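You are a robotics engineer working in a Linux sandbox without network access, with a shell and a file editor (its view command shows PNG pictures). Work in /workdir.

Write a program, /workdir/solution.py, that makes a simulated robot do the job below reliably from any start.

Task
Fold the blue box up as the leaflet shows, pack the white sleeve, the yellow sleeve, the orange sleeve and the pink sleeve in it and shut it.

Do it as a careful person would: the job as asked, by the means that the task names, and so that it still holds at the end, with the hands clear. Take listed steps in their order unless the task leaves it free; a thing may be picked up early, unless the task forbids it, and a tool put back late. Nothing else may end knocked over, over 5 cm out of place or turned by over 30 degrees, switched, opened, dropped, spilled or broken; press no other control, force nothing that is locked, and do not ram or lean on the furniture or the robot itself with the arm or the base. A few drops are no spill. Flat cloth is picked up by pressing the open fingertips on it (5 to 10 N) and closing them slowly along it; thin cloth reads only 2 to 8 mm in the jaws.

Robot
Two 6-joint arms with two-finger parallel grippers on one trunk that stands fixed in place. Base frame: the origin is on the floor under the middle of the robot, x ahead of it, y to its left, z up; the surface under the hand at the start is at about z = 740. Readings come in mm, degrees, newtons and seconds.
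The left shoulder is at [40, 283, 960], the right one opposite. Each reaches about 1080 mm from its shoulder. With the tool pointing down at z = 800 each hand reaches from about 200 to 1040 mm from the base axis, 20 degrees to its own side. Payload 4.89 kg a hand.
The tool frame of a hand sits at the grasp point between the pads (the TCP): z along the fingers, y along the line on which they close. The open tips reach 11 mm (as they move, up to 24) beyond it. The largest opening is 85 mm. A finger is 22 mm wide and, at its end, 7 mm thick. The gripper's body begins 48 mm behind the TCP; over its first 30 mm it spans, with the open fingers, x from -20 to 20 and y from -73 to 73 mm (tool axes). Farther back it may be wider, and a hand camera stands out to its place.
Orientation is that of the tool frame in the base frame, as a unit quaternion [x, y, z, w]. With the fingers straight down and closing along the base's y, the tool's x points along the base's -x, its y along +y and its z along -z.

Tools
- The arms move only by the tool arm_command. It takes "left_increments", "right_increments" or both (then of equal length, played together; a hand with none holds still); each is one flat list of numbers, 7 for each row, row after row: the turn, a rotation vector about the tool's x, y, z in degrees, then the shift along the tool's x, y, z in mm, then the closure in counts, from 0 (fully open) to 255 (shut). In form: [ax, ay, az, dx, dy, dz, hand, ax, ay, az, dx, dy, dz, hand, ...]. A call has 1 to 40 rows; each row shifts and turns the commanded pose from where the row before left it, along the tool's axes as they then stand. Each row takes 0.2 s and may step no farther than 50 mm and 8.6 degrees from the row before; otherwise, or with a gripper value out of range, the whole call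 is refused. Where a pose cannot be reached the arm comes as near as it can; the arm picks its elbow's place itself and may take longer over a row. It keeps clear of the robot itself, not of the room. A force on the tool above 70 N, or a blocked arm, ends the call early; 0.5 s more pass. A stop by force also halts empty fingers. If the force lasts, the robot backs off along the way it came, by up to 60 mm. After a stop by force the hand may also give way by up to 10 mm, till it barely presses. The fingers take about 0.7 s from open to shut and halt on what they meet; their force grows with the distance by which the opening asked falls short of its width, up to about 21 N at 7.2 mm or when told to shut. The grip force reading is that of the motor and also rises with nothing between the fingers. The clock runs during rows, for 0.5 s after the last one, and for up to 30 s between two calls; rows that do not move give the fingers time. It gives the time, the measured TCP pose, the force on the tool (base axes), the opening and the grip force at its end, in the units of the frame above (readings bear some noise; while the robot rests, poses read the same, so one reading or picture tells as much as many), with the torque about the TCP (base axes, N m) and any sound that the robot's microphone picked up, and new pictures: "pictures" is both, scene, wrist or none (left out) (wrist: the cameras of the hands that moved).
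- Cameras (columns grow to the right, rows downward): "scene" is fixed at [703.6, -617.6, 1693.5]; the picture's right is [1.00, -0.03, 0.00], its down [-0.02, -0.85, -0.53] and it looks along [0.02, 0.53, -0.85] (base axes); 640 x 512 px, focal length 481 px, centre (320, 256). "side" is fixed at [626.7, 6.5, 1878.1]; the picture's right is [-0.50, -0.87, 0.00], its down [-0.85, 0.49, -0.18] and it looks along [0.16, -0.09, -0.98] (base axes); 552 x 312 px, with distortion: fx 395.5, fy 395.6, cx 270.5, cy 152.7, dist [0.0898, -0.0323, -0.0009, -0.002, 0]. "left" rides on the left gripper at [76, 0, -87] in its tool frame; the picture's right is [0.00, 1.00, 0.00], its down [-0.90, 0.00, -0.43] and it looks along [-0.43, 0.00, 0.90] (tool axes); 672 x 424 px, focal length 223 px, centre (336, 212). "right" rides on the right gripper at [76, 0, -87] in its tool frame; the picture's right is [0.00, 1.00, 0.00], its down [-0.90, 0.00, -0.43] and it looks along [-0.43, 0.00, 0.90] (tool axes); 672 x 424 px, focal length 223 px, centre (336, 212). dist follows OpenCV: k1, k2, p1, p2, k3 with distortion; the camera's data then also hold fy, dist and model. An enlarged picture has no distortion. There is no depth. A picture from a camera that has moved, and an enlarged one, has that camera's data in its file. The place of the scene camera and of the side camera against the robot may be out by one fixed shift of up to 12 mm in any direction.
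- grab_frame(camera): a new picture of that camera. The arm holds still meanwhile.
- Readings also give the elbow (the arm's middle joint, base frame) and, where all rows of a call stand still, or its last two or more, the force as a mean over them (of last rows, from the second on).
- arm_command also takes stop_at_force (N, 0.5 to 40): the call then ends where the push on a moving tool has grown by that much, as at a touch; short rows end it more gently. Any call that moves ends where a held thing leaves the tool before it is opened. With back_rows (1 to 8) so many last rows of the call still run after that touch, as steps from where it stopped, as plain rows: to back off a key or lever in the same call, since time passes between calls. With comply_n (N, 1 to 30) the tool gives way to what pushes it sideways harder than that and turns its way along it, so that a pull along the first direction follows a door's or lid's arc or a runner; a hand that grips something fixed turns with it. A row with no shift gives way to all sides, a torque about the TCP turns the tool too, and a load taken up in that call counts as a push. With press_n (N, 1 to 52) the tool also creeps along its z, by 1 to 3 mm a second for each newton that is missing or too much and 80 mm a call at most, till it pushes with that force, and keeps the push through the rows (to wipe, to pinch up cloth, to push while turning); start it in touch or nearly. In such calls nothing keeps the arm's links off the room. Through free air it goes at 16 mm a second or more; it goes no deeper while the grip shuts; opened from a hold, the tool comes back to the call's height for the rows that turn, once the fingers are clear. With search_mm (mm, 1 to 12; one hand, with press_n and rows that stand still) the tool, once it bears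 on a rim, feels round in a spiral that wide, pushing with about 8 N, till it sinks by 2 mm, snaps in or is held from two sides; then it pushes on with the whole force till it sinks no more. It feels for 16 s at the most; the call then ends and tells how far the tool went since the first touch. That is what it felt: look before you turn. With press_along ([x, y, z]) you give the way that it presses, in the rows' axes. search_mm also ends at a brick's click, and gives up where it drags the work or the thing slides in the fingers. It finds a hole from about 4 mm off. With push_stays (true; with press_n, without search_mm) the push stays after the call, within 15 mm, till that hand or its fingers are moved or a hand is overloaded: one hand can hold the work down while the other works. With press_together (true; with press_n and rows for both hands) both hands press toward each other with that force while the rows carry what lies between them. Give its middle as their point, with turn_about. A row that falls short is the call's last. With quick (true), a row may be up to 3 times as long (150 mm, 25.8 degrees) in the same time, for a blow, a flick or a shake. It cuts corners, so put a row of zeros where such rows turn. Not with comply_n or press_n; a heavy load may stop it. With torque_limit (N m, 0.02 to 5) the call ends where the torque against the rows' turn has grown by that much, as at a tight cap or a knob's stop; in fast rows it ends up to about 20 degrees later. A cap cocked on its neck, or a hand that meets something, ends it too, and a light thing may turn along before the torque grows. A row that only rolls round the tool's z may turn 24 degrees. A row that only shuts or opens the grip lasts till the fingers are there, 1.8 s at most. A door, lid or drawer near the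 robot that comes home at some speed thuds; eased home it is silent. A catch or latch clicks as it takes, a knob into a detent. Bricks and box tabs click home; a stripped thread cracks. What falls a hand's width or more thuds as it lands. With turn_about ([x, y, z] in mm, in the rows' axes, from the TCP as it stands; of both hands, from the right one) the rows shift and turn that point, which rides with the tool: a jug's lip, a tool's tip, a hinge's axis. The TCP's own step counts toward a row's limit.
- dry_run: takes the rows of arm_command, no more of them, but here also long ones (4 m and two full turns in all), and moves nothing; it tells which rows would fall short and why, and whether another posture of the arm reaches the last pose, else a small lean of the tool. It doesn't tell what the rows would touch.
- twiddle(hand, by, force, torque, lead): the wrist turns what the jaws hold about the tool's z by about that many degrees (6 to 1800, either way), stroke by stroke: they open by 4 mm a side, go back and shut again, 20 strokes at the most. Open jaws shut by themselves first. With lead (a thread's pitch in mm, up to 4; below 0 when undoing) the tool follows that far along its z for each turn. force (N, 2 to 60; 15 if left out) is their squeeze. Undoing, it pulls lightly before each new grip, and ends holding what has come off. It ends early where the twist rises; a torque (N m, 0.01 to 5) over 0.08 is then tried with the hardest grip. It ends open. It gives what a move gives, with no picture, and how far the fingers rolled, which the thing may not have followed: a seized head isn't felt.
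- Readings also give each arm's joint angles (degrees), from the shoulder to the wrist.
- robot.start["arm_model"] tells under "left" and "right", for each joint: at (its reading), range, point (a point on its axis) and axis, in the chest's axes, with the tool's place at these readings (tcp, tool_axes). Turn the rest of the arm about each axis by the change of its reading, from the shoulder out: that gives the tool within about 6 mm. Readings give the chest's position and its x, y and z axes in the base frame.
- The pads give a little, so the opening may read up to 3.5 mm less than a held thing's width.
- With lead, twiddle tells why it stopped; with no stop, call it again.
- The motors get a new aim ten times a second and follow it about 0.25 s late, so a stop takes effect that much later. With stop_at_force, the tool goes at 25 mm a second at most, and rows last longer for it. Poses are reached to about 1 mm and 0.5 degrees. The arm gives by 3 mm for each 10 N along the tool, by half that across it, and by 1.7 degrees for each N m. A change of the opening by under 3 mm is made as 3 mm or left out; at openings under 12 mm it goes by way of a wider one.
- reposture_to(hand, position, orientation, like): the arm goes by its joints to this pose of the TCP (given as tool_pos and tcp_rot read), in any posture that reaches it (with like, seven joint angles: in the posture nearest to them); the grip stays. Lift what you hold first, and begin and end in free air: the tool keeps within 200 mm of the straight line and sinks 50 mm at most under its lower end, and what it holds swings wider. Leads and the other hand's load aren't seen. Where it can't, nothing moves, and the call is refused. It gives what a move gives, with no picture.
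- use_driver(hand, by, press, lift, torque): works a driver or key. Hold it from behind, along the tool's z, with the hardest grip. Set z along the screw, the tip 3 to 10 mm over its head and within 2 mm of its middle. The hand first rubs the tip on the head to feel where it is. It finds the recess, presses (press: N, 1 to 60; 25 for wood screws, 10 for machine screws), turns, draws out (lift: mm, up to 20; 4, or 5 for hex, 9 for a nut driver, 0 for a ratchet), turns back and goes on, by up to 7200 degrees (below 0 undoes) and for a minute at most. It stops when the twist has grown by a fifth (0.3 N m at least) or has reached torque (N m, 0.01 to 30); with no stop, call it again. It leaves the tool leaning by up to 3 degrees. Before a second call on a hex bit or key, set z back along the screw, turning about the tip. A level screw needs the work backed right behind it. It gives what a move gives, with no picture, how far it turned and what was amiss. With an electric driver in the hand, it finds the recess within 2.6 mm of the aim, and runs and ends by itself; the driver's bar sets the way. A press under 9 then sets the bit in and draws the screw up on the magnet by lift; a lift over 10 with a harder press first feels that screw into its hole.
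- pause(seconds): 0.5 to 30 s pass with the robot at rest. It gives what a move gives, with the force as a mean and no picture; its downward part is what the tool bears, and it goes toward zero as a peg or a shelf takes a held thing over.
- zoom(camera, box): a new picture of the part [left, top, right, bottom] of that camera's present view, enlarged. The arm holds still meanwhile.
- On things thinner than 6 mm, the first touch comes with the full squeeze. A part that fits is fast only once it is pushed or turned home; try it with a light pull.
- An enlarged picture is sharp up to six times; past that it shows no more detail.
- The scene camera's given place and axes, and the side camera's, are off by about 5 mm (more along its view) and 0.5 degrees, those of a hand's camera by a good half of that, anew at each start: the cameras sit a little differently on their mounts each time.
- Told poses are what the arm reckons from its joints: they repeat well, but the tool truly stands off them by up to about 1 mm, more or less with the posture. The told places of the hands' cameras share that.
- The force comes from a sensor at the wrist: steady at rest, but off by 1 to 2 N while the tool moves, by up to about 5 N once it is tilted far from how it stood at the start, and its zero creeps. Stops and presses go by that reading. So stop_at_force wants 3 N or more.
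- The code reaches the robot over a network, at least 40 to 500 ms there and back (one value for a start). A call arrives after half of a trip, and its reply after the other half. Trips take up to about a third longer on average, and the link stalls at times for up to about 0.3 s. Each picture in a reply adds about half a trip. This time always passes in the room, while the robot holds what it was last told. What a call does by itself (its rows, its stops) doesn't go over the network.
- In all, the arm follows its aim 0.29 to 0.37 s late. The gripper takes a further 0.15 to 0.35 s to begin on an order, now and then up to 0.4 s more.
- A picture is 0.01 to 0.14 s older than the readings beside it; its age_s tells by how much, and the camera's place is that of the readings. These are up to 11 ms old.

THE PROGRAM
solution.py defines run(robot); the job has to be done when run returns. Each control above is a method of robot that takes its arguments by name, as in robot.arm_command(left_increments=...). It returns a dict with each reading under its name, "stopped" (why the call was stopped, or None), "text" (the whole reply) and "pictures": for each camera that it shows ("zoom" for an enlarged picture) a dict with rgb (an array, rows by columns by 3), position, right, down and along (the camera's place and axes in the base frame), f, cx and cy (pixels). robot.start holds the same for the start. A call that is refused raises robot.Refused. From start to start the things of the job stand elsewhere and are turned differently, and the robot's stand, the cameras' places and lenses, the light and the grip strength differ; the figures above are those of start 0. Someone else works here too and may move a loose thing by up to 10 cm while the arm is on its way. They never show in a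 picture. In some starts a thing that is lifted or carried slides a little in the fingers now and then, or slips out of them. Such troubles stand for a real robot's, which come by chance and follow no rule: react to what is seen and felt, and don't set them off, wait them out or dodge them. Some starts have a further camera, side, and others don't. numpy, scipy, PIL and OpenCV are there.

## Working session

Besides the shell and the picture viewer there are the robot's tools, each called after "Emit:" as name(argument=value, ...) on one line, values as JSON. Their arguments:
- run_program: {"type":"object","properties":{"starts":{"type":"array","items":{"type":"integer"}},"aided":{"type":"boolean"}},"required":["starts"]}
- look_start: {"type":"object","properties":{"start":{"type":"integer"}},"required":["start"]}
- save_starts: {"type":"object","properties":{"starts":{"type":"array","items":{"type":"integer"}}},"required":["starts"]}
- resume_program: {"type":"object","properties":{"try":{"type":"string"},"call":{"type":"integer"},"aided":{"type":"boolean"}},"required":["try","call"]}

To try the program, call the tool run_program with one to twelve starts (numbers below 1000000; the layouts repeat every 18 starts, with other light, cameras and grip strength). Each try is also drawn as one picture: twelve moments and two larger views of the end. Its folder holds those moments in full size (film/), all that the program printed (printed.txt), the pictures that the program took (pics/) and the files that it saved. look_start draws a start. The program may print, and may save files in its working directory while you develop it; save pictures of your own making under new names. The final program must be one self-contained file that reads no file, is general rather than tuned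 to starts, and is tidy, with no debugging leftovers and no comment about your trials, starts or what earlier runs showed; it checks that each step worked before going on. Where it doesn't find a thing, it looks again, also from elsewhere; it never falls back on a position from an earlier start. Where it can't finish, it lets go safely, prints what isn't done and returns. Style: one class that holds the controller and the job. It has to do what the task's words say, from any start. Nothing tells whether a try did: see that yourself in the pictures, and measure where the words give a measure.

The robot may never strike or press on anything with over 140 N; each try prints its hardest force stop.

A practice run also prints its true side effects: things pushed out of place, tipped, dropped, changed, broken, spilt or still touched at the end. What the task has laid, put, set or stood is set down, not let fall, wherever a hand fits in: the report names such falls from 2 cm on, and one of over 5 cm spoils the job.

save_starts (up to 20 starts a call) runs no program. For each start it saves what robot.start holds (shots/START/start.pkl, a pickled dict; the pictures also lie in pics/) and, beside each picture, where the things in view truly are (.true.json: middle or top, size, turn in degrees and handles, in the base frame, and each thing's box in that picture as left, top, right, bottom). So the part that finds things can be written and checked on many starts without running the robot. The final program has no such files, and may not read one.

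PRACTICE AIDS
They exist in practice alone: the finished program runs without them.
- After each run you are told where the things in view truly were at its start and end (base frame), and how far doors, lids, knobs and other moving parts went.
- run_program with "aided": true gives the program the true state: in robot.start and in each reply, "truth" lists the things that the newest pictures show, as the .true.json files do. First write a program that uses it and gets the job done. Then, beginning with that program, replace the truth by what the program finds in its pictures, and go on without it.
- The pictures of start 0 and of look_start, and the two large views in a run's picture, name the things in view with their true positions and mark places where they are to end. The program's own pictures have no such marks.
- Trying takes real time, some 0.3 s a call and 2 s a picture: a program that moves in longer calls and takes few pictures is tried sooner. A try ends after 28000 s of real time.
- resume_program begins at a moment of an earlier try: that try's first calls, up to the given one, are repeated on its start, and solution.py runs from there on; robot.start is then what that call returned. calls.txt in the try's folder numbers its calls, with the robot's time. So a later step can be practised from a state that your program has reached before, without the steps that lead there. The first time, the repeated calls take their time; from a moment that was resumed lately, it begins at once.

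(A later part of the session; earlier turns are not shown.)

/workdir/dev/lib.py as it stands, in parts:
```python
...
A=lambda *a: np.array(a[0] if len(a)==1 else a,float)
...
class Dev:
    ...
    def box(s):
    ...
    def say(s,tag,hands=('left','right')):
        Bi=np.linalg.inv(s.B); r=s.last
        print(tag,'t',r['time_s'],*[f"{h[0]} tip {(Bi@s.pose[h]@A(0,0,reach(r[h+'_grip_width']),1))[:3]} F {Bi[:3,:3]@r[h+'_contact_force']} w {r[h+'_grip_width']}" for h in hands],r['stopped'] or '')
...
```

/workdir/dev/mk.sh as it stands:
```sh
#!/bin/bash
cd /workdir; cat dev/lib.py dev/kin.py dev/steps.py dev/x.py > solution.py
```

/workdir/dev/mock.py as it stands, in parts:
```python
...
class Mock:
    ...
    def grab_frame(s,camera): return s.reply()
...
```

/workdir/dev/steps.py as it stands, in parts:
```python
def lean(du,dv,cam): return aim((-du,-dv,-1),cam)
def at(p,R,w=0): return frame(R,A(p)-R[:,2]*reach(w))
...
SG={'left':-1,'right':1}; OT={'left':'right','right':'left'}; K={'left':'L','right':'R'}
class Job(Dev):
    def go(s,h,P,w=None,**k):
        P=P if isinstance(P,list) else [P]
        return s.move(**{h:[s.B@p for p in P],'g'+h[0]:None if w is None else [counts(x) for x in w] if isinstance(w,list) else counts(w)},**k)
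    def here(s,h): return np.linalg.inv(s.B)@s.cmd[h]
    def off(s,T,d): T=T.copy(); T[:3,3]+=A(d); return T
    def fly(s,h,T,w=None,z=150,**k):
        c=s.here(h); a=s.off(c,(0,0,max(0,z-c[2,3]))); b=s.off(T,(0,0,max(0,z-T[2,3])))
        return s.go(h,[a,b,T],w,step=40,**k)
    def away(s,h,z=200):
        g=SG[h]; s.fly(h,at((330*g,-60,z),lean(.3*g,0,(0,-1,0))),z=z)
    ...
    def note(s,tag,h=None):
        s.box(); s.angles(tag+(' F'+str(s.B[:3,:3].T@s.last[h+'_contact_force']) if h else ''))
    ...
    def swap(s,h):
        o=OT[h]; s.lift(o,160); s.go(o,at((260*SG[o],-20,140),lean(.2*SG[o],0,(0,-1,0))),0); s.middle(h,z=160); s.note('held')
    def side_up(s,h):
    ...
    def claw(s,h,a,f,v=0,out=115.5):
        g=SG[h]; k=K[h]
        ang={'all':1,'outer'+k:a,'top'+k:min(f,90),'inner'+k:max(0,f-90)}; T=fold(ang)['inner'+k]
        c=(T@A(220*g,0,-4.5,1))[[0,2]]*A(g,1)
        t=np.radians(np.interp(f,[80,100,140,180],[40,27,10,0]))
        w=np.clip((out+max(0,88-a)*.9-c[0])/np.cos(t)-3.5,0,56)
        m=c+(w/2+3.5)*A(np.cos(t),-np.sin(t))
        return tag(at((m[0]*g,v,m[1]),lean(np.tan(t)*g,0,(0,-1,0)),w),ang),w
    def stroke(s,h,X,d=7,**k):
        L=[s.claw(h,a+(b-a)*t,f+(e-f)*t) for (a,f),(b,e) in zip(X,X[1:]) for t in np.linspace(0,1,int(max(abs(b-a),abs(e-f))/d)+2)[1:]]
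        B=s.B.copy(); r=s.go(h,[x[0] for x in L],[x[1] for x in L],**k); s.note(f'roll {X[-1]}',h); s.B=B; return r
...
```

```bash
cd /workdir && cat dev/mock.py && cat dev/clear.py && cat dev/film.py
```

```text
import sys
src=open('/workdir/solution.py').read(); exec(src); exec(open('/workdir/dev/clear.py').read())
class Mock:
    def __init__(s,edge):
        st=pickle.load(open('/workdir/shots/12/start.pkl','rb')); s.st=st; s.edge=edge
        s.arm={h:Arm(st['arm_model'][h],A(0,0,960)) for h in('left','right')}
        s.q={h:s.arm[h].q0.copy() for h in s.arm}; s.T={h:s.arm[h].T0.copy() for h in s.arm}; s.w={h:85. for h in s.arm}; s.t=0; s.start=s.reply(); s.start['arm_model']=st['arm_model']; s.n=0
    def reply(s):
        r={'time_s':round(s.t,1),'stopped':None,'text':'time_s'}
        for h in s.arm:
            r[h+'_tool_pos']=s.T[h][:3,3].copy(); r[h+'_tcp_rot']=Rot.from_matrix(s.T[h][:3,:3]).as_quat(); r[h+'_grip_width']=s.w[h]
            r[h+'_contact_force']=r[h+'_mean force']=np.zeros(3); r[h+'_joint angles']=np.insert(s.q[h],2,0)
        return r
    def pause(s,seconds): s.t+=seconds; return s.reply()
    def grab_frame(s,camera): return s.reply()
    def zoom(s,**k): return s.reply()
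    def arm_command(s,left_increments=None,right_increments=None,**k):
        s.n+=1; inc={h:A(v).reshape(-1,7) for h,v in(('left',left_increments),('right',right_increments)) if v is not None}; W={}
        def warn(key,val):
            if key not in W or val<W[key]: W[key]=val
        for i in range(len(next(iter(inc.values())))):
            s.t+=.2
            for h in inc:
                r=inc[h][i]; s.T[h]=s.T[h]@frame(Rot.from_rotvec(np.radians(r[:3])).as_matrix(),r[3:6]); s.w[h]=85.2*(1-r[6]/255)
                s.q[h],e=s.arm[h].ik(s.T[h],s.q[h]); m=s.arm[h].margin(s.q[h])
                if e>1: warn(h+' noreach',-round(e))
                if m.min()<14: warn(f'{h} j{np.argmin(m)}',round(m.min()))
                if abs(np.sin(np.radians(s.q[h][4])))<.3: warn(h+' wrist sing',round(abs(s.q[h][4])))
            C={h:s.arm[h].capsules(s.q[h],s.w[h]) for h in s.arm}; g=gap(C['left'],C['right'])
            if g[0]<20: warn(f'gap {g[1:]}',g[0])
            for h in inc:
                for n,(a,b,r) in C[h].items():
                    for p in(a,b):
                        d=np.hypot(max(0,s.edge-p[0]),max(0,p[2]-740))-r
                        if n[0]!='f' or n=='fore':
                            if d<15: warn(f'{h} {n} table',round(d))
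                        if p[0]+r>s.edge+540 and p[2]-r<1050: warn(f'{h} {n} leaflet',round(s.edge+560-p[0]-r))
                        if n in("w1","w2","w3","cam") and p[0]-r<110: warn(f'{h} {n} trunk',round(p[0]-r))
        s.t+=.7
        if W:
            f=sys._getframe()
            while f and f.f_code.co_name in('arm_command','move','wrapped','middle','go','fly','hold','away','both'): f=f.f_back
            print('   ?',f.f_code.co_name,src.split('\n')[f.f_lineno-1].strip()[:70],W)
        return s.reply()
for e in eval(sys.argv[1]):
    print('EDGE',e); m=Mock(e); s=Job(m); s.edge=e; s.box=lambda:s.B; s.angles=lambda t='':None
    s.B=frame(rot(UP,-90),(e+38,0,740)); watch(s,globals().get('REST',{})); mock(s); print('time',m.t)
import cv2
POLY={'base':[(-113.2,-78.3),(113.2,-78.3),(113.2,78.3),(-113.2,78.3)],'front':[(-111,-78.3),(111,-78.3),(111,-140.5),(-111,-140.5)],
 'back':[(-111,78.3),(111,78.3),(111,140.5),(-111,140.5)],'lid':[(-105,140.5),(105,140.5),(105,294.9),(-105,294.9)],
 'flap':[(-101,294.9),(101,294.9),(101,332),(95,346),(80,352),(-80,352),(-95,346),(-101,332)]}
for k,g in(('L',-1),('R',1)):
    m=lambda P,sv=1:[(g*u,sv*v) for u,v in P]
    ear=[(111,81),(182,81),(185,84),(185,123),(160,135.5),(111,139.5)]
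    POLY.update({'fear'+k:m(ear,-1),'bear'+k:m(ear),'outer'+k:m([(113.2,-78.5),(175.2,-78.5),(175.2,78.5),(113.2,78.5)]),
     'top'+k:m([(175.2,-78),(180.1,-78),(180.1,78),(175.2,78)]),'inner'+k:m([(180.1,-76),(241.5,-73.5),(241.5,73.5),(180.1,76)]),
     'wing'+k:m([(105,291),(159,272),(159,208),(147,182),(133,160),(120,147),(105,142)])})
DT={}
for n,P in POLY.items():
    im=np.ones((900,900),np.uint8); cv2.fillPoly(im,[np.round((A(P)+450)*16).astype(np.int32)],0,shift=4); DT[n]=cv2.distanceTransform(im,cv2.DIST_L2,5)
def slab(poly,hx,d=2.5):
    poly=A(poly); E=np.vstack([a+(b-a)*np.linspace(0,1,int(np.linalg.norm(b-a)/d)+2)[:,None] for a,b in zip(poly,np.roll(poly,-1,0))])
    X=np.linspace(-hx,hx,int(2*hx/d)+2); return A([(x,*e) for x in X for e in E])
def bar(a,b,r):
    a=A(a);b=A(b);t=unit(b-a);n=A(-t[1],t[0]); return [a-t*r*.7+n*r*.7,a+n*r,b+n*r,b+t*r*.7+n*r*.7,b+t*r,b+t*r*.7-n*r*.7,b-n*r,a-n*r,a-t*r*.7-n*r*.7,a-t*r]
_G={}
def cloud(w):
    w=int(round(w))
    if w in _G: return _G[w]
    t=reach(w); y=w/2; q=.8*(1-w/85.2); drv=(30.6+31.5*np.cos(q)+3.76*np.sin(q),54.9+31.5*np.sin(q)-3.76*np.cos(q)-138.4)
    F={'tip':slab([(y,t),(y+7,t),(y+8,t-19),(y+13,t-37),(y,t-37)],11),
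       'knuckle':np.vstack([slab(bar((y+7.5,t-44.5),(y+25.5,t-51),6),13.5,4),slab(bar((y+7.5,t-44.5),(13.2,-77.5),6),19.5,4),slab(bar((y+25.5,t-51),drv,5.5),6,4),slab(bar(drv,(30.6,-83.5),6),12,4)])}
    F={k:np.vstack([v,v*A(1,-1,1)]) for k,v in F.items()}
    a=np.radians(np.arange(0,360,8))
    F['palm']=np.vstack([slab([(-25,-48),(25,-48),(42,-78),(-42,-78)],20,5)]+[np.c_[r*np.cos(a),r*np.sin(a),0*a+z] for z in np.arange(-80,-285,-6) for r in [39 if z>-135 else 43]])
    c=slab([(-22,0),(22,0),(22,-26),(-22,-26)],22,5)@rot((0,1,0),-25.5).T+A(76,0,-87)
    F['cam']=np.vstack([c,A([(x,0,-87-20-(87-x)*.5) for x in range(40,90,5)])]); _G[w]=F; return F
def clearance(T,w,ang):
    F=fold(ang); out={}
    for part,X in cloud(w).items():
        Xb=X@T[:3,:3].T+T[:3,3]
        for n in POLY:
            L=(Xb-F[n][:3,3])@F[n][:3,:3]; i=np.clip(np.round(L[:,:2]+450).astype(int),0,899)
            out[part,n]=float(np.hypot(DT[n][i[:,1],i[:,0]],L[:,2]).min()-.75)
    return out
ANG={}; _poke=poke
def poke(panel,spot,ang,*a,**k):
    T=_poke(panel,spot,ang,*a,**k); ANG[T.tobytes()]=dict(ang); return T
def tag(T,ang): ANG[T.tobytes()]=dict(ang); return T
def watch(s,rest,limit=7):
    rest=dict(rest); cur=dict(rest); go=s.go; s.rest=rest
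    def wrapped(h,P,w=None,**k):
        L=P if isinstance(P,list) else [P]; T0=s.here(h); W={}
        for i,T in enumerate(L):
            ww=85.2*(1-s.grip[h]/255) if w is None else w[i] if isinstance(w,list) else w
            plan=ANG.get(T.tobytes(),{}); act=list(plan)[-1:] if not plan.get('all') else [x for x in plan if x!='all']
            new={**rest,**{n:max(plan[n],rest.get(n,0)) for n in act}}
            rv=Rot.from_matrix(T0[:3,:3].T@T[:3,:3]).as_rotvec(); m=int(max(np.linalg.norm(T[:3,3]-T0[:3,3])/8,np.linalg.norm(rv)*10))+1
            for f in np.arange(1,m+1)/m:
                X=frame(T0[:3,:3]@Rot.from_rotvec(rv*f).as_matrix(),T0[:3,3]+f*(T[:3,3]-T0[:3,3]))
                ang={n:cur.get(n,0)+f*(new[n]-cur.get(n,0)) for n in new}
                for hh,XX,w2 in((h,X,ww),(OT[h],s.here(OT[h]),85.2*(1-s.grip[OT[h]]/255))):
                    for (part,n),d in clearance(XX,w2,ang).items():
                        key=f'{hh[0]}.{part}/{n}'
                        if part=='tip' and XX[2,3]<30 and abs(fold(ang)[n][2,2])>.999 and (hh!=h or not plan): continue
                        if part=='tip' and hh==h and act and (n in act or n[:3]=='top' or n[:4] in('wing','inne') and n[-1]==K[h]): continue
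                        if d<limit and d<W.get(key,(99,))[0]-.6: W[key]=(round(d),f'{plan[act[-1]]:.0f}' if act else f'w{i}')
            cur.update(new); T0=T
            for n in act: rest[n]=max(rest.get(n,0),.57*new[n]-5)
        if W:
            f=sys._getframe().f_back
            while f.f_code.co_name in('fly','hold','away','both','middle','aside','lift'): f=f.f_back
            print('   c',f.f_code.co_name,src.split('\n')[f.f_lineno-1].strip()[:45],'::',' '.join(f'{k}={v[0]}@{v[1]}' for k,v in W.items()))
        return go(h,P,w,**k)
    s.go=wrapped
import sys,glob
from PIL import Image
f=sorted(glob.glob(f'/workdir/runs/{sys.argv[1]}*/film/*.png')); K=eval(sys.argv[2]); box=eval(sys.argv[3]) if len(sys.argv)>3 else (230,100,530,400)
n=min(3,len(K)); W=Image.new('RGB',(450*n,450*((len(K)+2)//3)))
for i,k in enumerate(K): W.paste(Image.open(f[k]).crop(box).resize((450,450),Image.LANCZOS),((i%3)*450,(i//3)*450))
W.save('/workdir/dev/v.png')
```

View /workdir/dev/leaf.png

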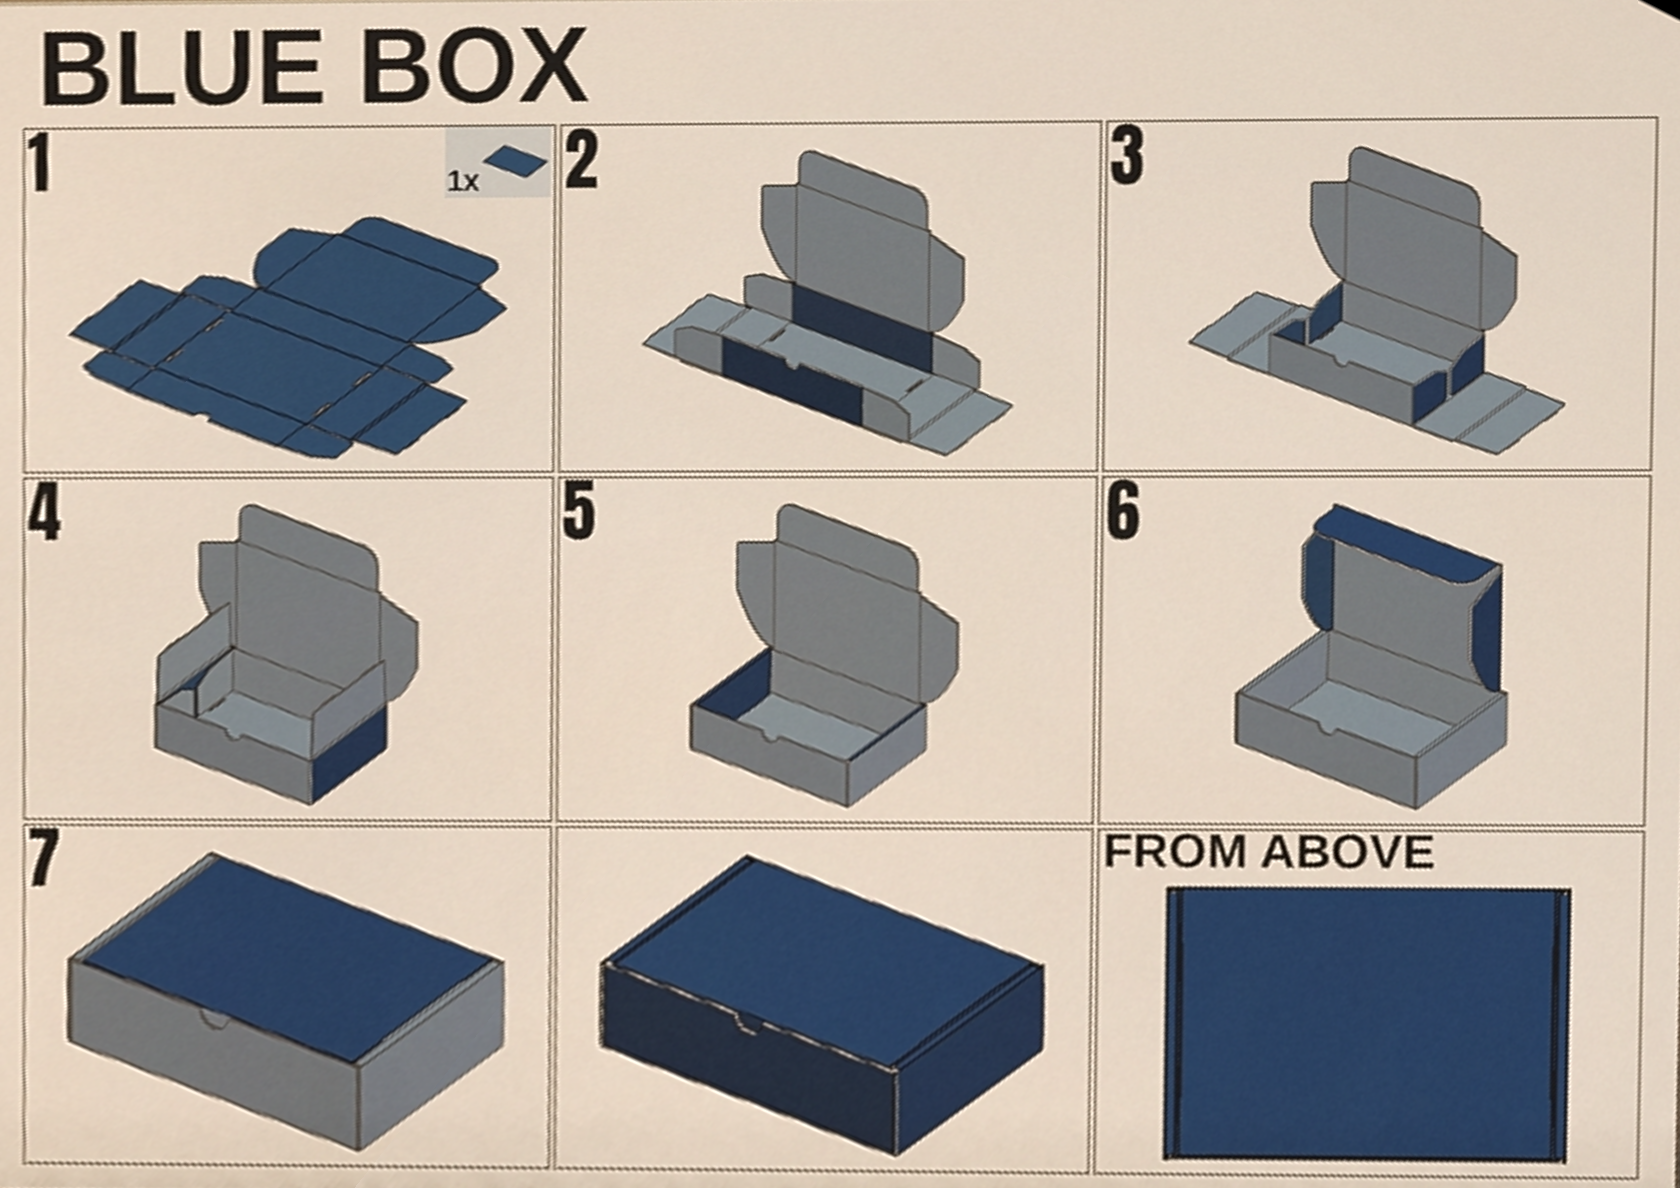

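```bash
cd /workdir && cat runs/022*/printed.txt; ls runs/022*; ls runs/022*/pics runs/022*/film; cat dev/kin.py
```

```text
side 90 F[-0.8  0.  -0.2] | [523.0, 88.0, 741.0] -88.0 0 back=68 front=74 bearL=88 fearL=88 innerL=3 outerL=86 topL=4 bearR=84 fearR=85 outerR=0 | t 168.2 n 2
pinched F[-0.5  2.2 -0.9] | [523.0, 88.0, 741.0] -88.0 0 back=68 front=74 bearL=90 fearL=90 outerL=90 bearR=84 fearR=85 outerR=0 | t 170.0 n 3
outer F[-2.1 -1.2  0.7] | [523.0, 88.0, 741.0] -88.0 0 back=68 front=74 bearL=113 fearL=120 outerL=99 bearR=84 fearR=85 outerR=0 | t 172.0 n 4
creased F[-3.  -1.1  3.2] | [523.0, 88.0, 741.0] -88.0 0 back=67 front=73 bearL=84 fearL=85 innerL=9 outerL=11 topL=93 bearR=84 fearR=85 outerR=0 | t 176.2 n 5
2.5
back F[-2.   0.4  0.2] | [523.0, 88.0, 741.0] -88.0 0 back=67 front=73 bearL=84 fearL=85 outerL=42 topL=51 bearR=84 fearR=85 outerR=0 | t 178.2 n 6
side | [523.0, 88.0, 741.0] -88.0 0 back=67 front=73 bearL=84 fearL=85 topL=49 bearR=84 fearR=85 outerR=0 | t 181.0 n 8
roll (86, 70) F[-0.7  4.2  2.7] | [523.0, 88.0, 741.0] -88.0 0 back=69 front=74 bearL=107 fearL=103 innerL=2 outerL=90 topL=57 bearR=84 fearR=85 outerR=0 | t 186.6 n 10
roll (86, 108) F[-0.2  2.7  1.4] | [523.0, 88.0, 741.0] -88.0 0 back=85 front=85 bearL=106 fearL=104 innerL=11 outerL=90 topL=83 bearR=84 fearR=85 outerR=0 | t 191.5 n 11
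stopped in row 20 (left hand): the force on the tool changed by as much as was asked; the commanded pose now lies on the row's line, as far along as the tool got
ears drawn F[-0.3  0.3  3.8] | [523.0, 88.0, 741.0] -88.0 0 bearL=90 fearL=90 innerL=9 outerL=90 topL=86 bearR=84 fearR=85 outerR=0 | t 200.9 n 14
ears pressed F[-0.3  0.2  4.1] | [523.0, 88.0, 741.0] -88.0 0 bearL=90 fearL=90 innerL=9 outerL=90 topL=86 bearR=85 fearR=85 outerR=0 | t 202.1 n 15
roll (88, 130) F[0.4 1.  1.5] | [523.0, 88.0, 741.0] -88.0 0 bearL=90 fearL=90 innerL=24 outerL=90 topL=102 bearR=84 fearR=85 outerR=0 | t 204.1 n 16
roll (89, 150) F[0.8 0.3 1.1] | [523.0, 88.0, 741.0] -87.0 0 bearL=90 fearL=90 innerL=45 outerL=90 topL=103 bearR=84 fearR=84 outerR=0 | t 206.2 n 17
roll (90, 168) F[ 3.1 -0.5  4.9] | [524.0, 89.0, 741.0] -88.0 0 bearL=90 fearL=90 innerL=59 outerL=90 topL=103 bearR=83 fearR=84 outerR=0 | t 208.3 n 18
shut F[ 3.3 -0.   7.3] | [523.0, 93.0, 741.0] -88.0 0 bearL=90 fearL=90 innerL=62 outerL=90 topL=101 bearR=80 fearR=80 outerR=0 | t 210.3 n 19
17.1
open | [523.0, 97.0, 741.0] -88.0 0 bearL=90 fearL=90 innerL=64 outerL=89 topL=100 bearR=76 fearR=76 outerR=0 | t 212.1 n 21
20.5
calls.txt
film
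film.png
pics
printed.txt
solution.py
runs/022_start9/film:
00_158s.png
01_158s.png
02_168s.png
03_168s.png
04_178s.png
05_178s.png
06_191s.png
07_191s.png
08_202s.png
09_202s.png
10_212s.png
11_212s.png

runs/022_start9/pics:
105_left.json
105_left.png
class Arm:
    def __init__(s,m,chest):
        k=[0,1,3,4,5,6]
        s.q0=A(m['at'])[k]; s.lim=A(m['range'])[k]; s.p=A(m['point'])[k]+chest; s.a=A([unit(a) for a in A(m['axis'])[k]])
        s.T0=frame(Rot.from_matrix(A(m['tool_axes']).T).as_matrix(),A(m['tcp'])+chest)
    def chain(s,q):
        T=np.eye(4); P=[];Ax=[]
        for i in range(6):
            P.append(T[:3,:3]@s.p[i]+T[:3,3]); Ax.append(T[:3,:3]@s.a[i])
            R=rot(s.a[i],q[i]-s.q0[i]); T=T@frame(R,s.p[i]-R@s.p[i])
        return T@s.T0,A(P),A(Ax)
    def ik(s,G,q=None):
        q=(s.q0 if q is None else q).copy()
        for it in range(100):
            T,P,Ax=s.chain(q)
            e=np.r_[G[:3,3]-T[:3,3],200*Rot.from_matrix(G[:3,:3]@T[:3,:3].T).as_rotvec()]
            if np.linalg.norm(e)<.05: break
            J=np.vstack([np.cross(Ax,T[:3,3]-P).T,200*Ax.T])
            d=np.degrees(np.linalg.solve(J.T@J+25*np.eye(6),J.T@e)); q+=d*min(1,12/np.abs(d).max())
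        return q,np.linalg.norm(e)
    def margin(s,q): return np.minimum(q-s.lim[:,0],s.lim[:,1]-q)
    def capsules(s,q,w=85):
        T,P,Ax=s.chain(q); z=T[:3,2]; x=T[:3,0]; y=T[:3,1]; p=T[:3,3]
        n=unit(P[4]-P[3]); W=p-242*z; m=unit(W-P[4])
        return {'upper':(P[1],P[2]+131*n,52),'elbow':(P[2],P[2]+140*n,56),'fore':(P[2],P[3],40),'w1':(P[3]-20*n,P[4],41),'w2':(P[4]-20*m,W,41),
         'w3':(W-20*z,p-95*z,41),'palm':(p-60*z-55*y,p-60*z+55*y,20),'cam':(p+76*x-99*z-10*y,p+76*x-99*z+10*y,26),
         'f1':(p-25*z+(w/2+18)*y,p+(reach(w)-8)*z+(w/2+3)*y,12),'f2':(p-25*z-(w/2+18)*y,p+(reach(w)-8)*z-(w/2+3)*y,12)}
def segd(a,b,c,d):
    t=np.linspace(0,1,25)[:,None]; X=a+(b-a)*t; k=np.clip((X-c)@(d-c)/((d-c)@(d-c)),0,1)
    return np.linalg.norm(X-c-k[:,None]*(d-c),axis=1).min()
def gap(c1,c2):
    return min((round(float(segd(*a[:2],*b[:2])-a[2]-b[2])),n,m) for n,a in c1.items() for m,b in c2.items())
```

```bash
cd /workdir && python3 - <<'E'
import re
s=open('dev/steps.py').read()
s=s.replace("c=(T@A(220*g,0,-4.5,1))[[0,2]]*A(g,1)","c=(T@A(np.interp(f,[110,150],[220,s.deep])*g,0,-4.5,1))[[0,2]]*A(g,1)")
s=s.replace("class Job(Dev):\n","class Job(Dev):\n    deep=234\n")
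open('dev/steps.py','w').write(s)
E
cat > dev/x.py <<'E'
def run(robot):
    s=Job(robot); s.box(); h='left'; s.side_up(h)
    s.fly(h,*s.claw(h,30,40),z=140)
    s.stroke(h,[(30,40),(55,60),(74,68),(86,70)])
    r=s.stroke(h,[(86,70),(86,108)],2,stop_at_force=6); print(r['stopped'])
    s.stroke(h,[(87,100),(88,130)]); s.stroke(h,[(88,130),(89,150)]); s.stroke(h,[(89,150),(90,160)]); s.say('160'); s.stroke(h,[(90,160),(90,168)]); s.say('168')
    s.go(h,s.claw(h,90,180)[0],0,wait=5); s.note('shut',h); s.say('shut')
    s.go(h,s.off(s.here(h),(0,0,4)),step=1,wait=2); s.note('up',h); s.say('up')
    s.r.grab_frame(camera=h); s.n+=1
    s.go(h,s.claw(h,90,180)[0],40,wait=3); s.note('open'); s.say('open')
E
bash dev/mk.sh
```

```text
(no output)
```

Emit:
resume_program(try="015_start9", call=54, aided=true)

```text
start 9: the program ran to its end; ended at 204 s after 19 calls; force stops 0; side effects: dozen box is still touched; picture: runs/023_start9/film.png
truly, at the start (base frame, mm): blue box middle [679.0, 78.0, 741.0], turned -73.0 degrees; white sleeve middle [864.0, 447.0, 762.0], turned -123.0 degrees; blue box inside top [683.0, 79.0, 742.0], turned -73.0 degrees; yellow sleeve middle [688.0, 434.0, 762.0], turned -12.0 degrees; orange sleeve middle [734.0, -260.0, 762.0], turned -132.0 degrees; pink sleeve middle [576.0, -350.0, 762.0], turned -8.0 degrees; blue box right front ear middle [618.0, -93.0, 741.0], turned to -0.0 degrees (shut 90.0, open 0.0); blue box front wall middle [574.0, 47.0, 741.0], turned to 0.0 degrees (shut 90.0, open 0.0); blue box left inner wall middle [619.0, 280.0, 741.0], turned to 0.0 degrees (shut 90.0, open 0.0); blue box right wall top middle [730.0, -92.0, 741.0], turned to 0.0 degrees (shut 90.0, open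 0.0); blue box right outer wall middle [720.0, -60.0, 741.0], turned to 0.0 degrees (shut 90.0, open 0.0); blue box right inner wall middle [739.0, -124.0, 741.0], turned to 0.0 degrees (shut 90.0, open 0.0); blue box left wall top middle [628.0, 249.0, 741.0], turned to 0.0 degrees (shut 90.0, open 0.0); blue box left front ear middle [533.0, 188.0, 741.0], turned to -0.0 degrees (shut 90.0, open 0.0); blue box left outer wall middle [638.0, 217.0, 741.0], turned to 0.0 degrees (shut 90.0, open 0.0); blue box left back ear middle [740.0, 250.0, 741.0], turned to 0.0 degrees (shut 90.0, open 0.0)
truly, at the end (base frame, mm): blue box middle [523.0, 90.0, 741.0], turned -87.0 degrees; white sleeve middle [864.0, 447.0, 762.0], turned -123.0 degrees; blue box inside top [527.0, 90.0, 742.0], turned -87.0 degrees; yellow sleeve middle [688.0, 434.0, 762.0], turned -12.0 degrees; orange sleeve middle [734.0, -260.0, 762.0], turned -132.0 degrees; pink sleeve middle [576.0, -350.0, 762.0], turned -8.0 degrees; blue box left inner wall middle [519.0, 198.0, 773.0], turned to 99.7 degrees (shut 90.0, open 0.0); blue box left outer wall middle [518.0, 203.0, 772.0], turned to 89.6 degrees (shut 90.0, open 0.0); blue box left wall top middle [518.0, 201.0, 803.0], turned to 79.6 degrees (shut 90.0, open 0.0); blue box left front ear middle [473.0, 199.0, 774.0], turned to 89.6 degrees (shut 90.0, open 0.0); blue box left back ear middle [564.0, 203.0, 774.0], turned to 89.6 degrees (shut 90.0, open 0.0); blue box right back ear middle [574.0, -23.0, 774.0], turned to 84.4 degrees (shut 90.0, open 0.0); blue box right front ear middle [483.0, -27.0, 774.0], turned to 84.5 degrees (shut 90.0, open 0.0); blue box back wall middle [605.0, 93.0, 772.0], turned to 84.7 degrees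 (shut 90.0, open 0.0); blue box front wall middle [442.0, 86.0, 772.0], turned to 84.7 degrees (shut 90.0, open 0.0); blue box right outer wall middle [530.0, -55.0, 741.0], turned to 0.0 degrees (shut 90.0, open 0.0)
truly, parts that move: blue box right front ear turns from 90 (shut) to 0 (open) degrees: -0 at the start, -0 to 84.7 on the way, 84.5 at the end; blue box front wall turns from 90 (shut) to 0 (open) degrees: 0 at the start, 0 to 86.4 on the way, 84.7 at the end; blue box left inner wall turns from 90 (shut) to 0 (open) degrees: 0 at the start, -0.8 to 106.4 on the way, 99.7 at the end; blue box right wall top turns from 90 (shut) to 0 (open) degrees: 0 at the start, 0 to 0.6 on the way, 0.6 at the end; blue box right outer wall turns from 90 (shut) to 0 (open) degrees: 0 at the start, 0 to 0 on the way, 0 at the end; blue box right inner wall turns from 90 (shut) to 0 (open) degrees: 0 at the start, 0 to 0 on the way, 0 at the end; blue box left wall top turns from 90 (shut) to 0 (open) degrees: 0 at the start, -0.5 to 101.9 on the way, 79.6 at the end; blue box left front ear turns from 90 (shut) to 0 (open) degrees: -0 at the start, -0 to 119.9 on the way, 89.6 at the end
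terR=0 | t 172.0 n 4
creased F[-3.  -1.1  3.2] | [523.0, 88.0, 741.0] -88.0 0 back=67 front=73 bearL=84 fearL=85 innerL=9 outerL=11 topL=93 bearR=84 fearR=85 outerR=0 | t 176.2 n 5
2.5
back F[-2.   0.4  0.2] | [523.0, 88.0, 741.0] -88.0 0 back=67 front=73 bearL=84 fearL=85 outerL=42 topL=51 bearR=84 fearR=85 outerR=0 | t 178.2 n 6
side | [523.0, 88.0, 741.0] -88.0 0 back=67 front=73 bearL=84 fearL=85 topL=49 bearR=84 fearR=85 outerR=0 | t 181.0 n 8
roll (86, 70) F[-0.8  3.6  0.3] | [523.0, 88.0, 741.0] -88.0 0 back=69 front=74 bearL=107 fearL=102 innerL=3 outerL=90 topL=57 bearR=84 fearR=85 outerR=0 | t 186.6 n 10
roll (86, 108) F[0.2 1.9 2.3] | [523.0, 88.0, 741.0] -88.0 0 back=88 front=86 bearL=108 fearL=101 innerL=11 outerL=91 topL=88 bearR=84 fearR=85 outerR=0 | t 191.4 n 11
None
roll (88, 130) F[0.  1.  0.7] | [523.0, 88.0, 741.0] -88.0 0 back=85 front=85 bearL=90 fearL=90 innerL=39 outerL=88 topL=88 bearR=84 fearR=85 outerR=0 | t 193.9 n 12
roll (89, 150) F[0.5 0.5 1. ] | [523.0, 88.0, 741.0] -88.0 0 back=86 front=86 bearL=90 fearL=90 innerL=47 outerL=90 topL=101 bearR=84 fearR=85 outerR=0 | t 195.3 n 13
roll (90, 160) F[0.2 1.3 1.1] | [523.0, 88.0, 741.0] -88.0 0 back=86 front=86 bearL=90 fearL=90 innerL=57 outerL=90 topL=102 bearR=84 fearR=85 outerR=0 | t 196.5 n 14
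160 t 196.5 l tip [-101.9   -0.3   12.6] F [0.2 1.3 1.1] w 24.8 r tip [44.2  5.8  1.1] F [ 1.7 -1.7 17.3] w 51.1 
roll (90, 168) F[4.8 0.7 4.2] | [523.0, 88.0, 741.0] -88.0 0 back=86 front=86 bearL=90 fearL=90 innerL=62 outerL=90 topL=101 bearR=84 fearR=85 outerR=0 | t 198.4 n 15
168 t 198.4 l tip [-104.1   -0.1   11.4] F [4.8 0.7 4.2] w 20.8 r tip [44.3  5.8  1.1] F [ 1.8 -1.5 17.4] w 51.1 
shut F[-7.3 -1.2  7.1] | [523.0, 90.0, 741.0] -88.0 0 back=85 front=85 bearL=90 fearL=90 innerL=106 outerL=90 topL=74 bearR=84 fearR=84 outerR=0 | t 200.5 n 16
shut t 200.5 l tip [-111.    -0.6   11.6] F [-7.3 -1.2  7.1] w 6.5 r tip [45.5  5.8  1.2] F [ 0.8 -0.7 17.1] w 51.1 
up F[-5.7 -0.8 -0.8] | [523.0, 90.0, 741.0] -87.0 0 back=85 front=85 bearL=90 fearL=90 innerL=106 outerL=90 topL=74 bearR=84 fearR=84 outerR=0 | t 202.5 n 17
up t 202.5 l tip [-111.    -0.1   11.6] F [-5.7 -0.8 -0.8] w 6.5 r tip [45.4  5.6  1.3] F [ 1.1 -1.3 17.3] w 51.5 
open | [523.0, 90.0, 741.0] -87.0 0 back=85 front=85 bearL=90 fearL=90 innerL=100 outerL=90 topL=80 bearR=84 fearR=84 outerR=0 | t 204.2 n 19
open t 204.2 l tip [-111.2   -0.5   10.5] F [-0.2  0.2 -0.3] w 40.3 r tip [45.3  5.6  1.3] F [ 1.1 -1.4 17.3] w 51.5
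```

```bash
cd /workdir && grep -c '!' runs/023*/printed.txt; grep '!' runs/023*/printed.txt; ls runs/023*/pics; tail -8 runs/023*/calls.txt | cut -c1-250
```

```text
0
103_left.json
103_left.png
66 193.9 s arm_command
67 195.3 s arm_command
68 196.5 s arm_command
69 198.4 s arm_command
70 200.5 s arm_command
71 202.5 s arm_command
72 202.6 s grab_frame
73 204.2 s arm_command
```

View /workdir/runs/023_start9/film.png

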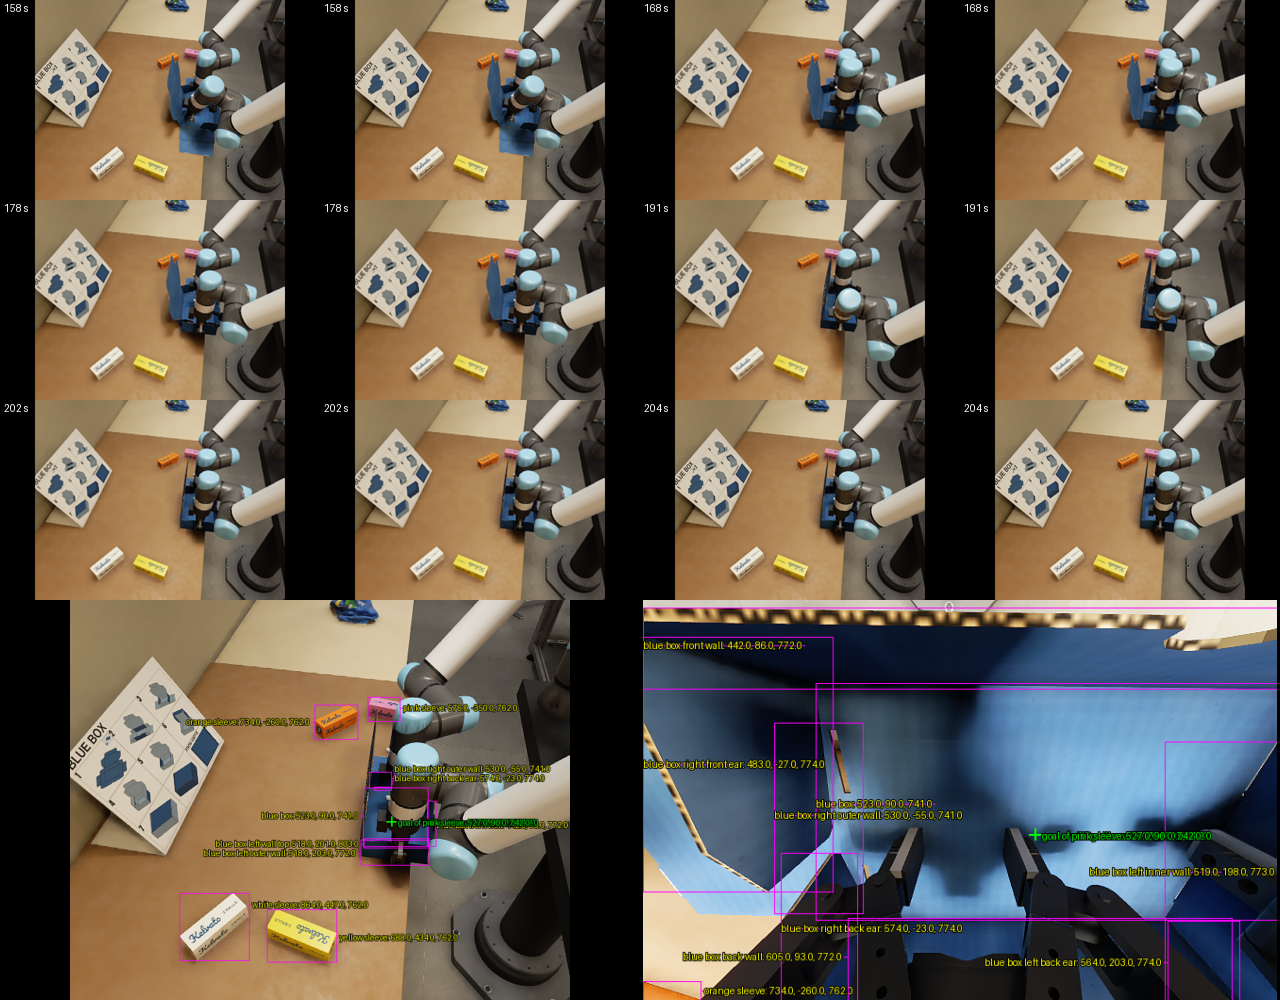

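```bash
cd /workdir && cat > dev/x.py <<'E'
def roll2(s,h):
    s.fly(h,*s.claw(h,30,40),z=140)
    s.stroke(h,[(30,40),(55,60),(74,68),(86,70)])
    r=s.stroke(h,[(86,70),(86,108)],2,stop_at_force=6); print(r['stopped'])
    s.stroke(h,[(87,100),(88,130),(89,150),(90,160)]); s.say('160')
    s.go(h,s.claw(h,90,180)[0],0,wait=5); s.note('shut',h); s.say('shut')
    s.go(h,s.claw(h,90,180)[0],40,wait=3); s.note('open'); s.say('open')
def press(s,h):
    g=SG[h]; R=lean(0,0,(0,-1,0))
    s.go(h,at((111*g,0,85),R,40)); s.go(h,at((111*g,0,75),R,0),0,wait=4)
    for z in(63,60,57,54):
        r=s.go(h,at((111*g,0,z),R,0),step=3); s.note(f'press {z}',h); s.say('p',[h])
    s.go(h,at((111*g,0,85),R,0)); s.note('pressed')
def run(robot):
    s=Job(robot); s.box(); h='left'; print(list(robot.start)); press(s,h)
    s.swap('left'); s.side_up('right'); roll2(s,'right'); press(s,'right')
E
bash dev/mk.sh
```

```text
(no output)
```

Emit:
resume_program(try="023_start9", call=73, aided=true)

```text
start 9: the program crashed; ended at 226 s after 12 calls; force stops 1, the hardest at 70 N; side effects: dozen box is still touched; picture: runs/024_start9/film.png
truly, at the start (base frame, mm): blue box middle [679.0, 78.0, 741.0], turned -73.0 degrees; white sleeve middle [864.0, 447.0, 762.0], turned -123.0 degrees; blue box inside top [683.0, 79.0, 742.0], turned -73.0 degrees; yellow sleeve middle [688.0, 434.0, 762.0], turned -12.0 degrees; orange sleeve middle [734.0, -260.0, 762.0], turned -132.0 degrees; pink sleeve middle [576.0, -350.0, 762.0], turned -8.0 degrees; blue box right front ear middle [618.0, -93.0, 741.0], turned to -0.0 degrees (shut 90.0, open 0.0); blue box front wall middle [574.0, 47.0, 741.0], turned to 0.0 degrees (shut 90.0, open 0.0); blue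 box left inner wall middle [619.0, 280.0, 741.0], turned to 0.0 degrees (shut 90.0, open 0.0); blue box right wall top middle [730.0, -92.0, 741.0], turned to 0.0 degrees (shut 90.0, open 0.0); blue box right outer wall middle [720.0, -60.0, 741.0], turned to 0.0 degrees (shut 90.0, open 0.0); blue box right inner wall middle [739.0, -124.0, 741.0], turned to 0.0 degrees (shut 90.0, open 0.0); blue box left wall top middle [628.0, 249.0, 741.0], turned to 0.0 degrees (shut 90.0, open 0.0); blue box left front ear middle [533.0, 188.0, 741.0], turned to -0.0 degrees (shut 90.0, open 0.0); blue box left outer wall middle [638.0, 217.0, 741.0], turned to 0.0 degrees (shut 90.0, open 0.0); blue box left back ear middle [740.0, 250.0, 741.0], turned to 0.0 degrees (shut 90.0, open 0.0)
truly, at the end (base frame, mm): blue box middle [525.0, 89.0, 741.0], turned -87.0 degrees; white sleeve middle [864.0, 447.0, 762.0], turned -123.0 degrees; blue box inside top [529.0, 89.0, 742.0], turned -87.0 degrees; yellow sleeve middle [688.0, 434.0, 762.0], turned -12.0 degrees; orange sleeve middle [734.0, -260.0, 762.0], turned -132.0 degrees; pink sleeve middle [576.0, -350.0, 762.0], turned -8.0 degrees; blue box left inner wall middle [520.0, 197.0, 772.0], turned to 88.2 degrees (shut 90.0, open 0.0); blue box left outer wall middle [520.0, 202.0, 772.0], turned to 89.6 degrees (shut 90.0, open 0.0); blue box left back ear middle [564.0, 202.0, 772.0], turned to 89.6 degrees (shut 90.0, open 0.0); blue box left wall top middle [520.0, 200.0, 803.0], turned to 91.1 degrees (shut 90.0, open 0.0); blue box right inner wall middle [534.0, -121.0, 741.0], turned to -0.0 degrees (shut 90.0, open 0.0); blue box left front ear middle [475.0, 198.0, 772.0], turned to 89.6 degrees (shut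 90.0, open 0.0); blue box back wall middle [605.0, 93.0, 772.0], turned to 86.9 degrees (shut 90.0, open 0.0); blue box front wall middle [445.0, 85.0, 772.0], turned to 86.9 degrees (shut 90.0, open 0.0); blue box right wall top middle [533.0, -89.0, 741.0], turned to 0.5 degrees (shut 90.0, open 0.0); blue box right outer wall middle [531.0, -55.0, 741.0], turned to 0.0 degrees (shut 90.0, open 0.0)
truly, parts that move: blue box right front ear turns from 90 (shut) to 0 (open) degrees: -0 at the start, -0 to 84.7 on the way, 84.5 at the end; blue box front wall turns from 90 (shut) to 0 (open) degrees: 0 at the start, 0 to 86.9 on the way, 86.9 at the end; blue box left inner wall turns from 90 (shut) to 0 (open) degrees: 0 at the start, -0.8 to 106.4 on the way, 88.2 at the end; blue box right wall top turns from 90 (shut) to 0 (open) degrees: 0 at the start, 0 to 0.6 on the way, 0.5 at the end; blue box right outer wall turns from 90 (shut) to 0 (open) degrees: 0 at the start, 0 to 0 on the way, 0 at the end; blue box right inner wall turns from 90 (shut) to 0 (open) degrees: 0 at the start, 0 to 0 on the way, -0 at the end; blue box left wall top turns from 90 (shut) to 0 (open) degrees: 0 at the start, -0.5 to 101.9 on the way, 91.1 at the end; blue box left front ear turns from 90 (shut) to 0 (open) degrees: -0 at the start, -0 to 119.9 on the way, 89.6 at the end
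rL=90 fearL=90 innerL=95 outerL=90 topL=84 bearR=84 fearR=84 | t 209.0 n 3
p t 209.0 l tip [-111.3    0.9   63.8] F [-0.6 -0.7  2.8] w 0.0 
   ! 210.2 heard: click, click
press 60 F[-1.1 -1.7  8.7] | [523.0, 90.0, 741.0] -87.0 0 back=86 front=86 bearL=90 fearL=90 innerL=91 outerL=90 topL=88 bearR=84 fearR=84 | t 210.2 n 4
p t 210.2 l tip [-111.1    0.9   63.4] F [-1.1 -1.7  8.7] w 0.0 
press 57 F[-0.5 -3.8 16.8] | [523.0, 90.0, 741.0] -87.0 0 back=87 front=87 bearL=90 fearL=90 innerL=91 outerL=90 topL=88 bearR=84 fearR=84 | t 211.2 n 5
p t 211.2 l tip [-110.7    1.    63.3] F [-0.5 -3.8 16.8] w 0.0 
press 54 F[-0.4 -5.  24.2] | [523.0, 90.0, 741.0] -87.0 0 back=87 front=87 bearL=90 fearL=90 innerL=89 outerL=90 topL=91 bearR=84 fearR=84 | t 212.2 n 6
p t 212.2 l tip [-111.     1.    63.1] F [-0.4 -5.  24.2] w 0.0 
pressed | [523.0, 90.0, 741.0] -88.0 0 back=87 front=87 bearL=90 fearL=90 innerL=88 outerL=90 topL=91 bearR=84 fearR=84 | t 213.4 n 7
held | [523.0, 89.0, 741.0] -88.0 0 back=87 front=87 bearL=90 fearL=90 innerL=88 outerL=90 topL=91 lid=7 bearR=84 | t 222.5 n 11
   ! 225.6 stops so far: 1, the hardest at 70 N
   ! 225.6 stopped in row 8 (right hand): the force on the tool passed its limit at 70 N (the readings are from after the stop); the commanded pose is now the measured one
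Traceback (most recent call last):
  File "solution.py", line 286, in run
    s.swap('left'); s.side_up('right'); roll2(s,'right'); press(s,'right')
                    ~~~~~~~~~^^^^^^^^^
  File "solution.py", line 238, in side_up
    s.fly(h,s.off(L(-3),(20*g,0,0)),w,z=60)
    ~~~~~^^^^^^^^^^^^^^^^^^^^^^^^^^^^^^^^^^
  File "solution.py", line 161, in fly
    return s.go(h,[a,b,T],w,step=40,**k)
           ~~~~^^^^^^^^^^^^^^^^^^^^^^^^^
  File "solution.py", line 156, in go
    return s.move(**{h:[s.B@p for p in P],'g'+h[0]:None if w is None else [counts(x) for x in w] if isinstance(w,list) else counts(w)},**k)
           ~~~~~~^^^^^^^^^^^^^^^^^^^^^^^^^^^^^^^^^^^^^^^^^^^^^^^^^^^^^^^^^^^^^^^^^^^^^^^^^^^^^^^^^^^^^^^^^^^^^^^^^^^^^^^^^^^^^^^^^^^^^^^^^^
  File "solution.py", line 109, in move
    if 'passed its limit' in r['stopped']: raise RuntimeError('force stop')
                                           ^^^^^^^^^^^^^^^^^^^^^^^^^^^^^^^^
RuntimeError: force stop
```

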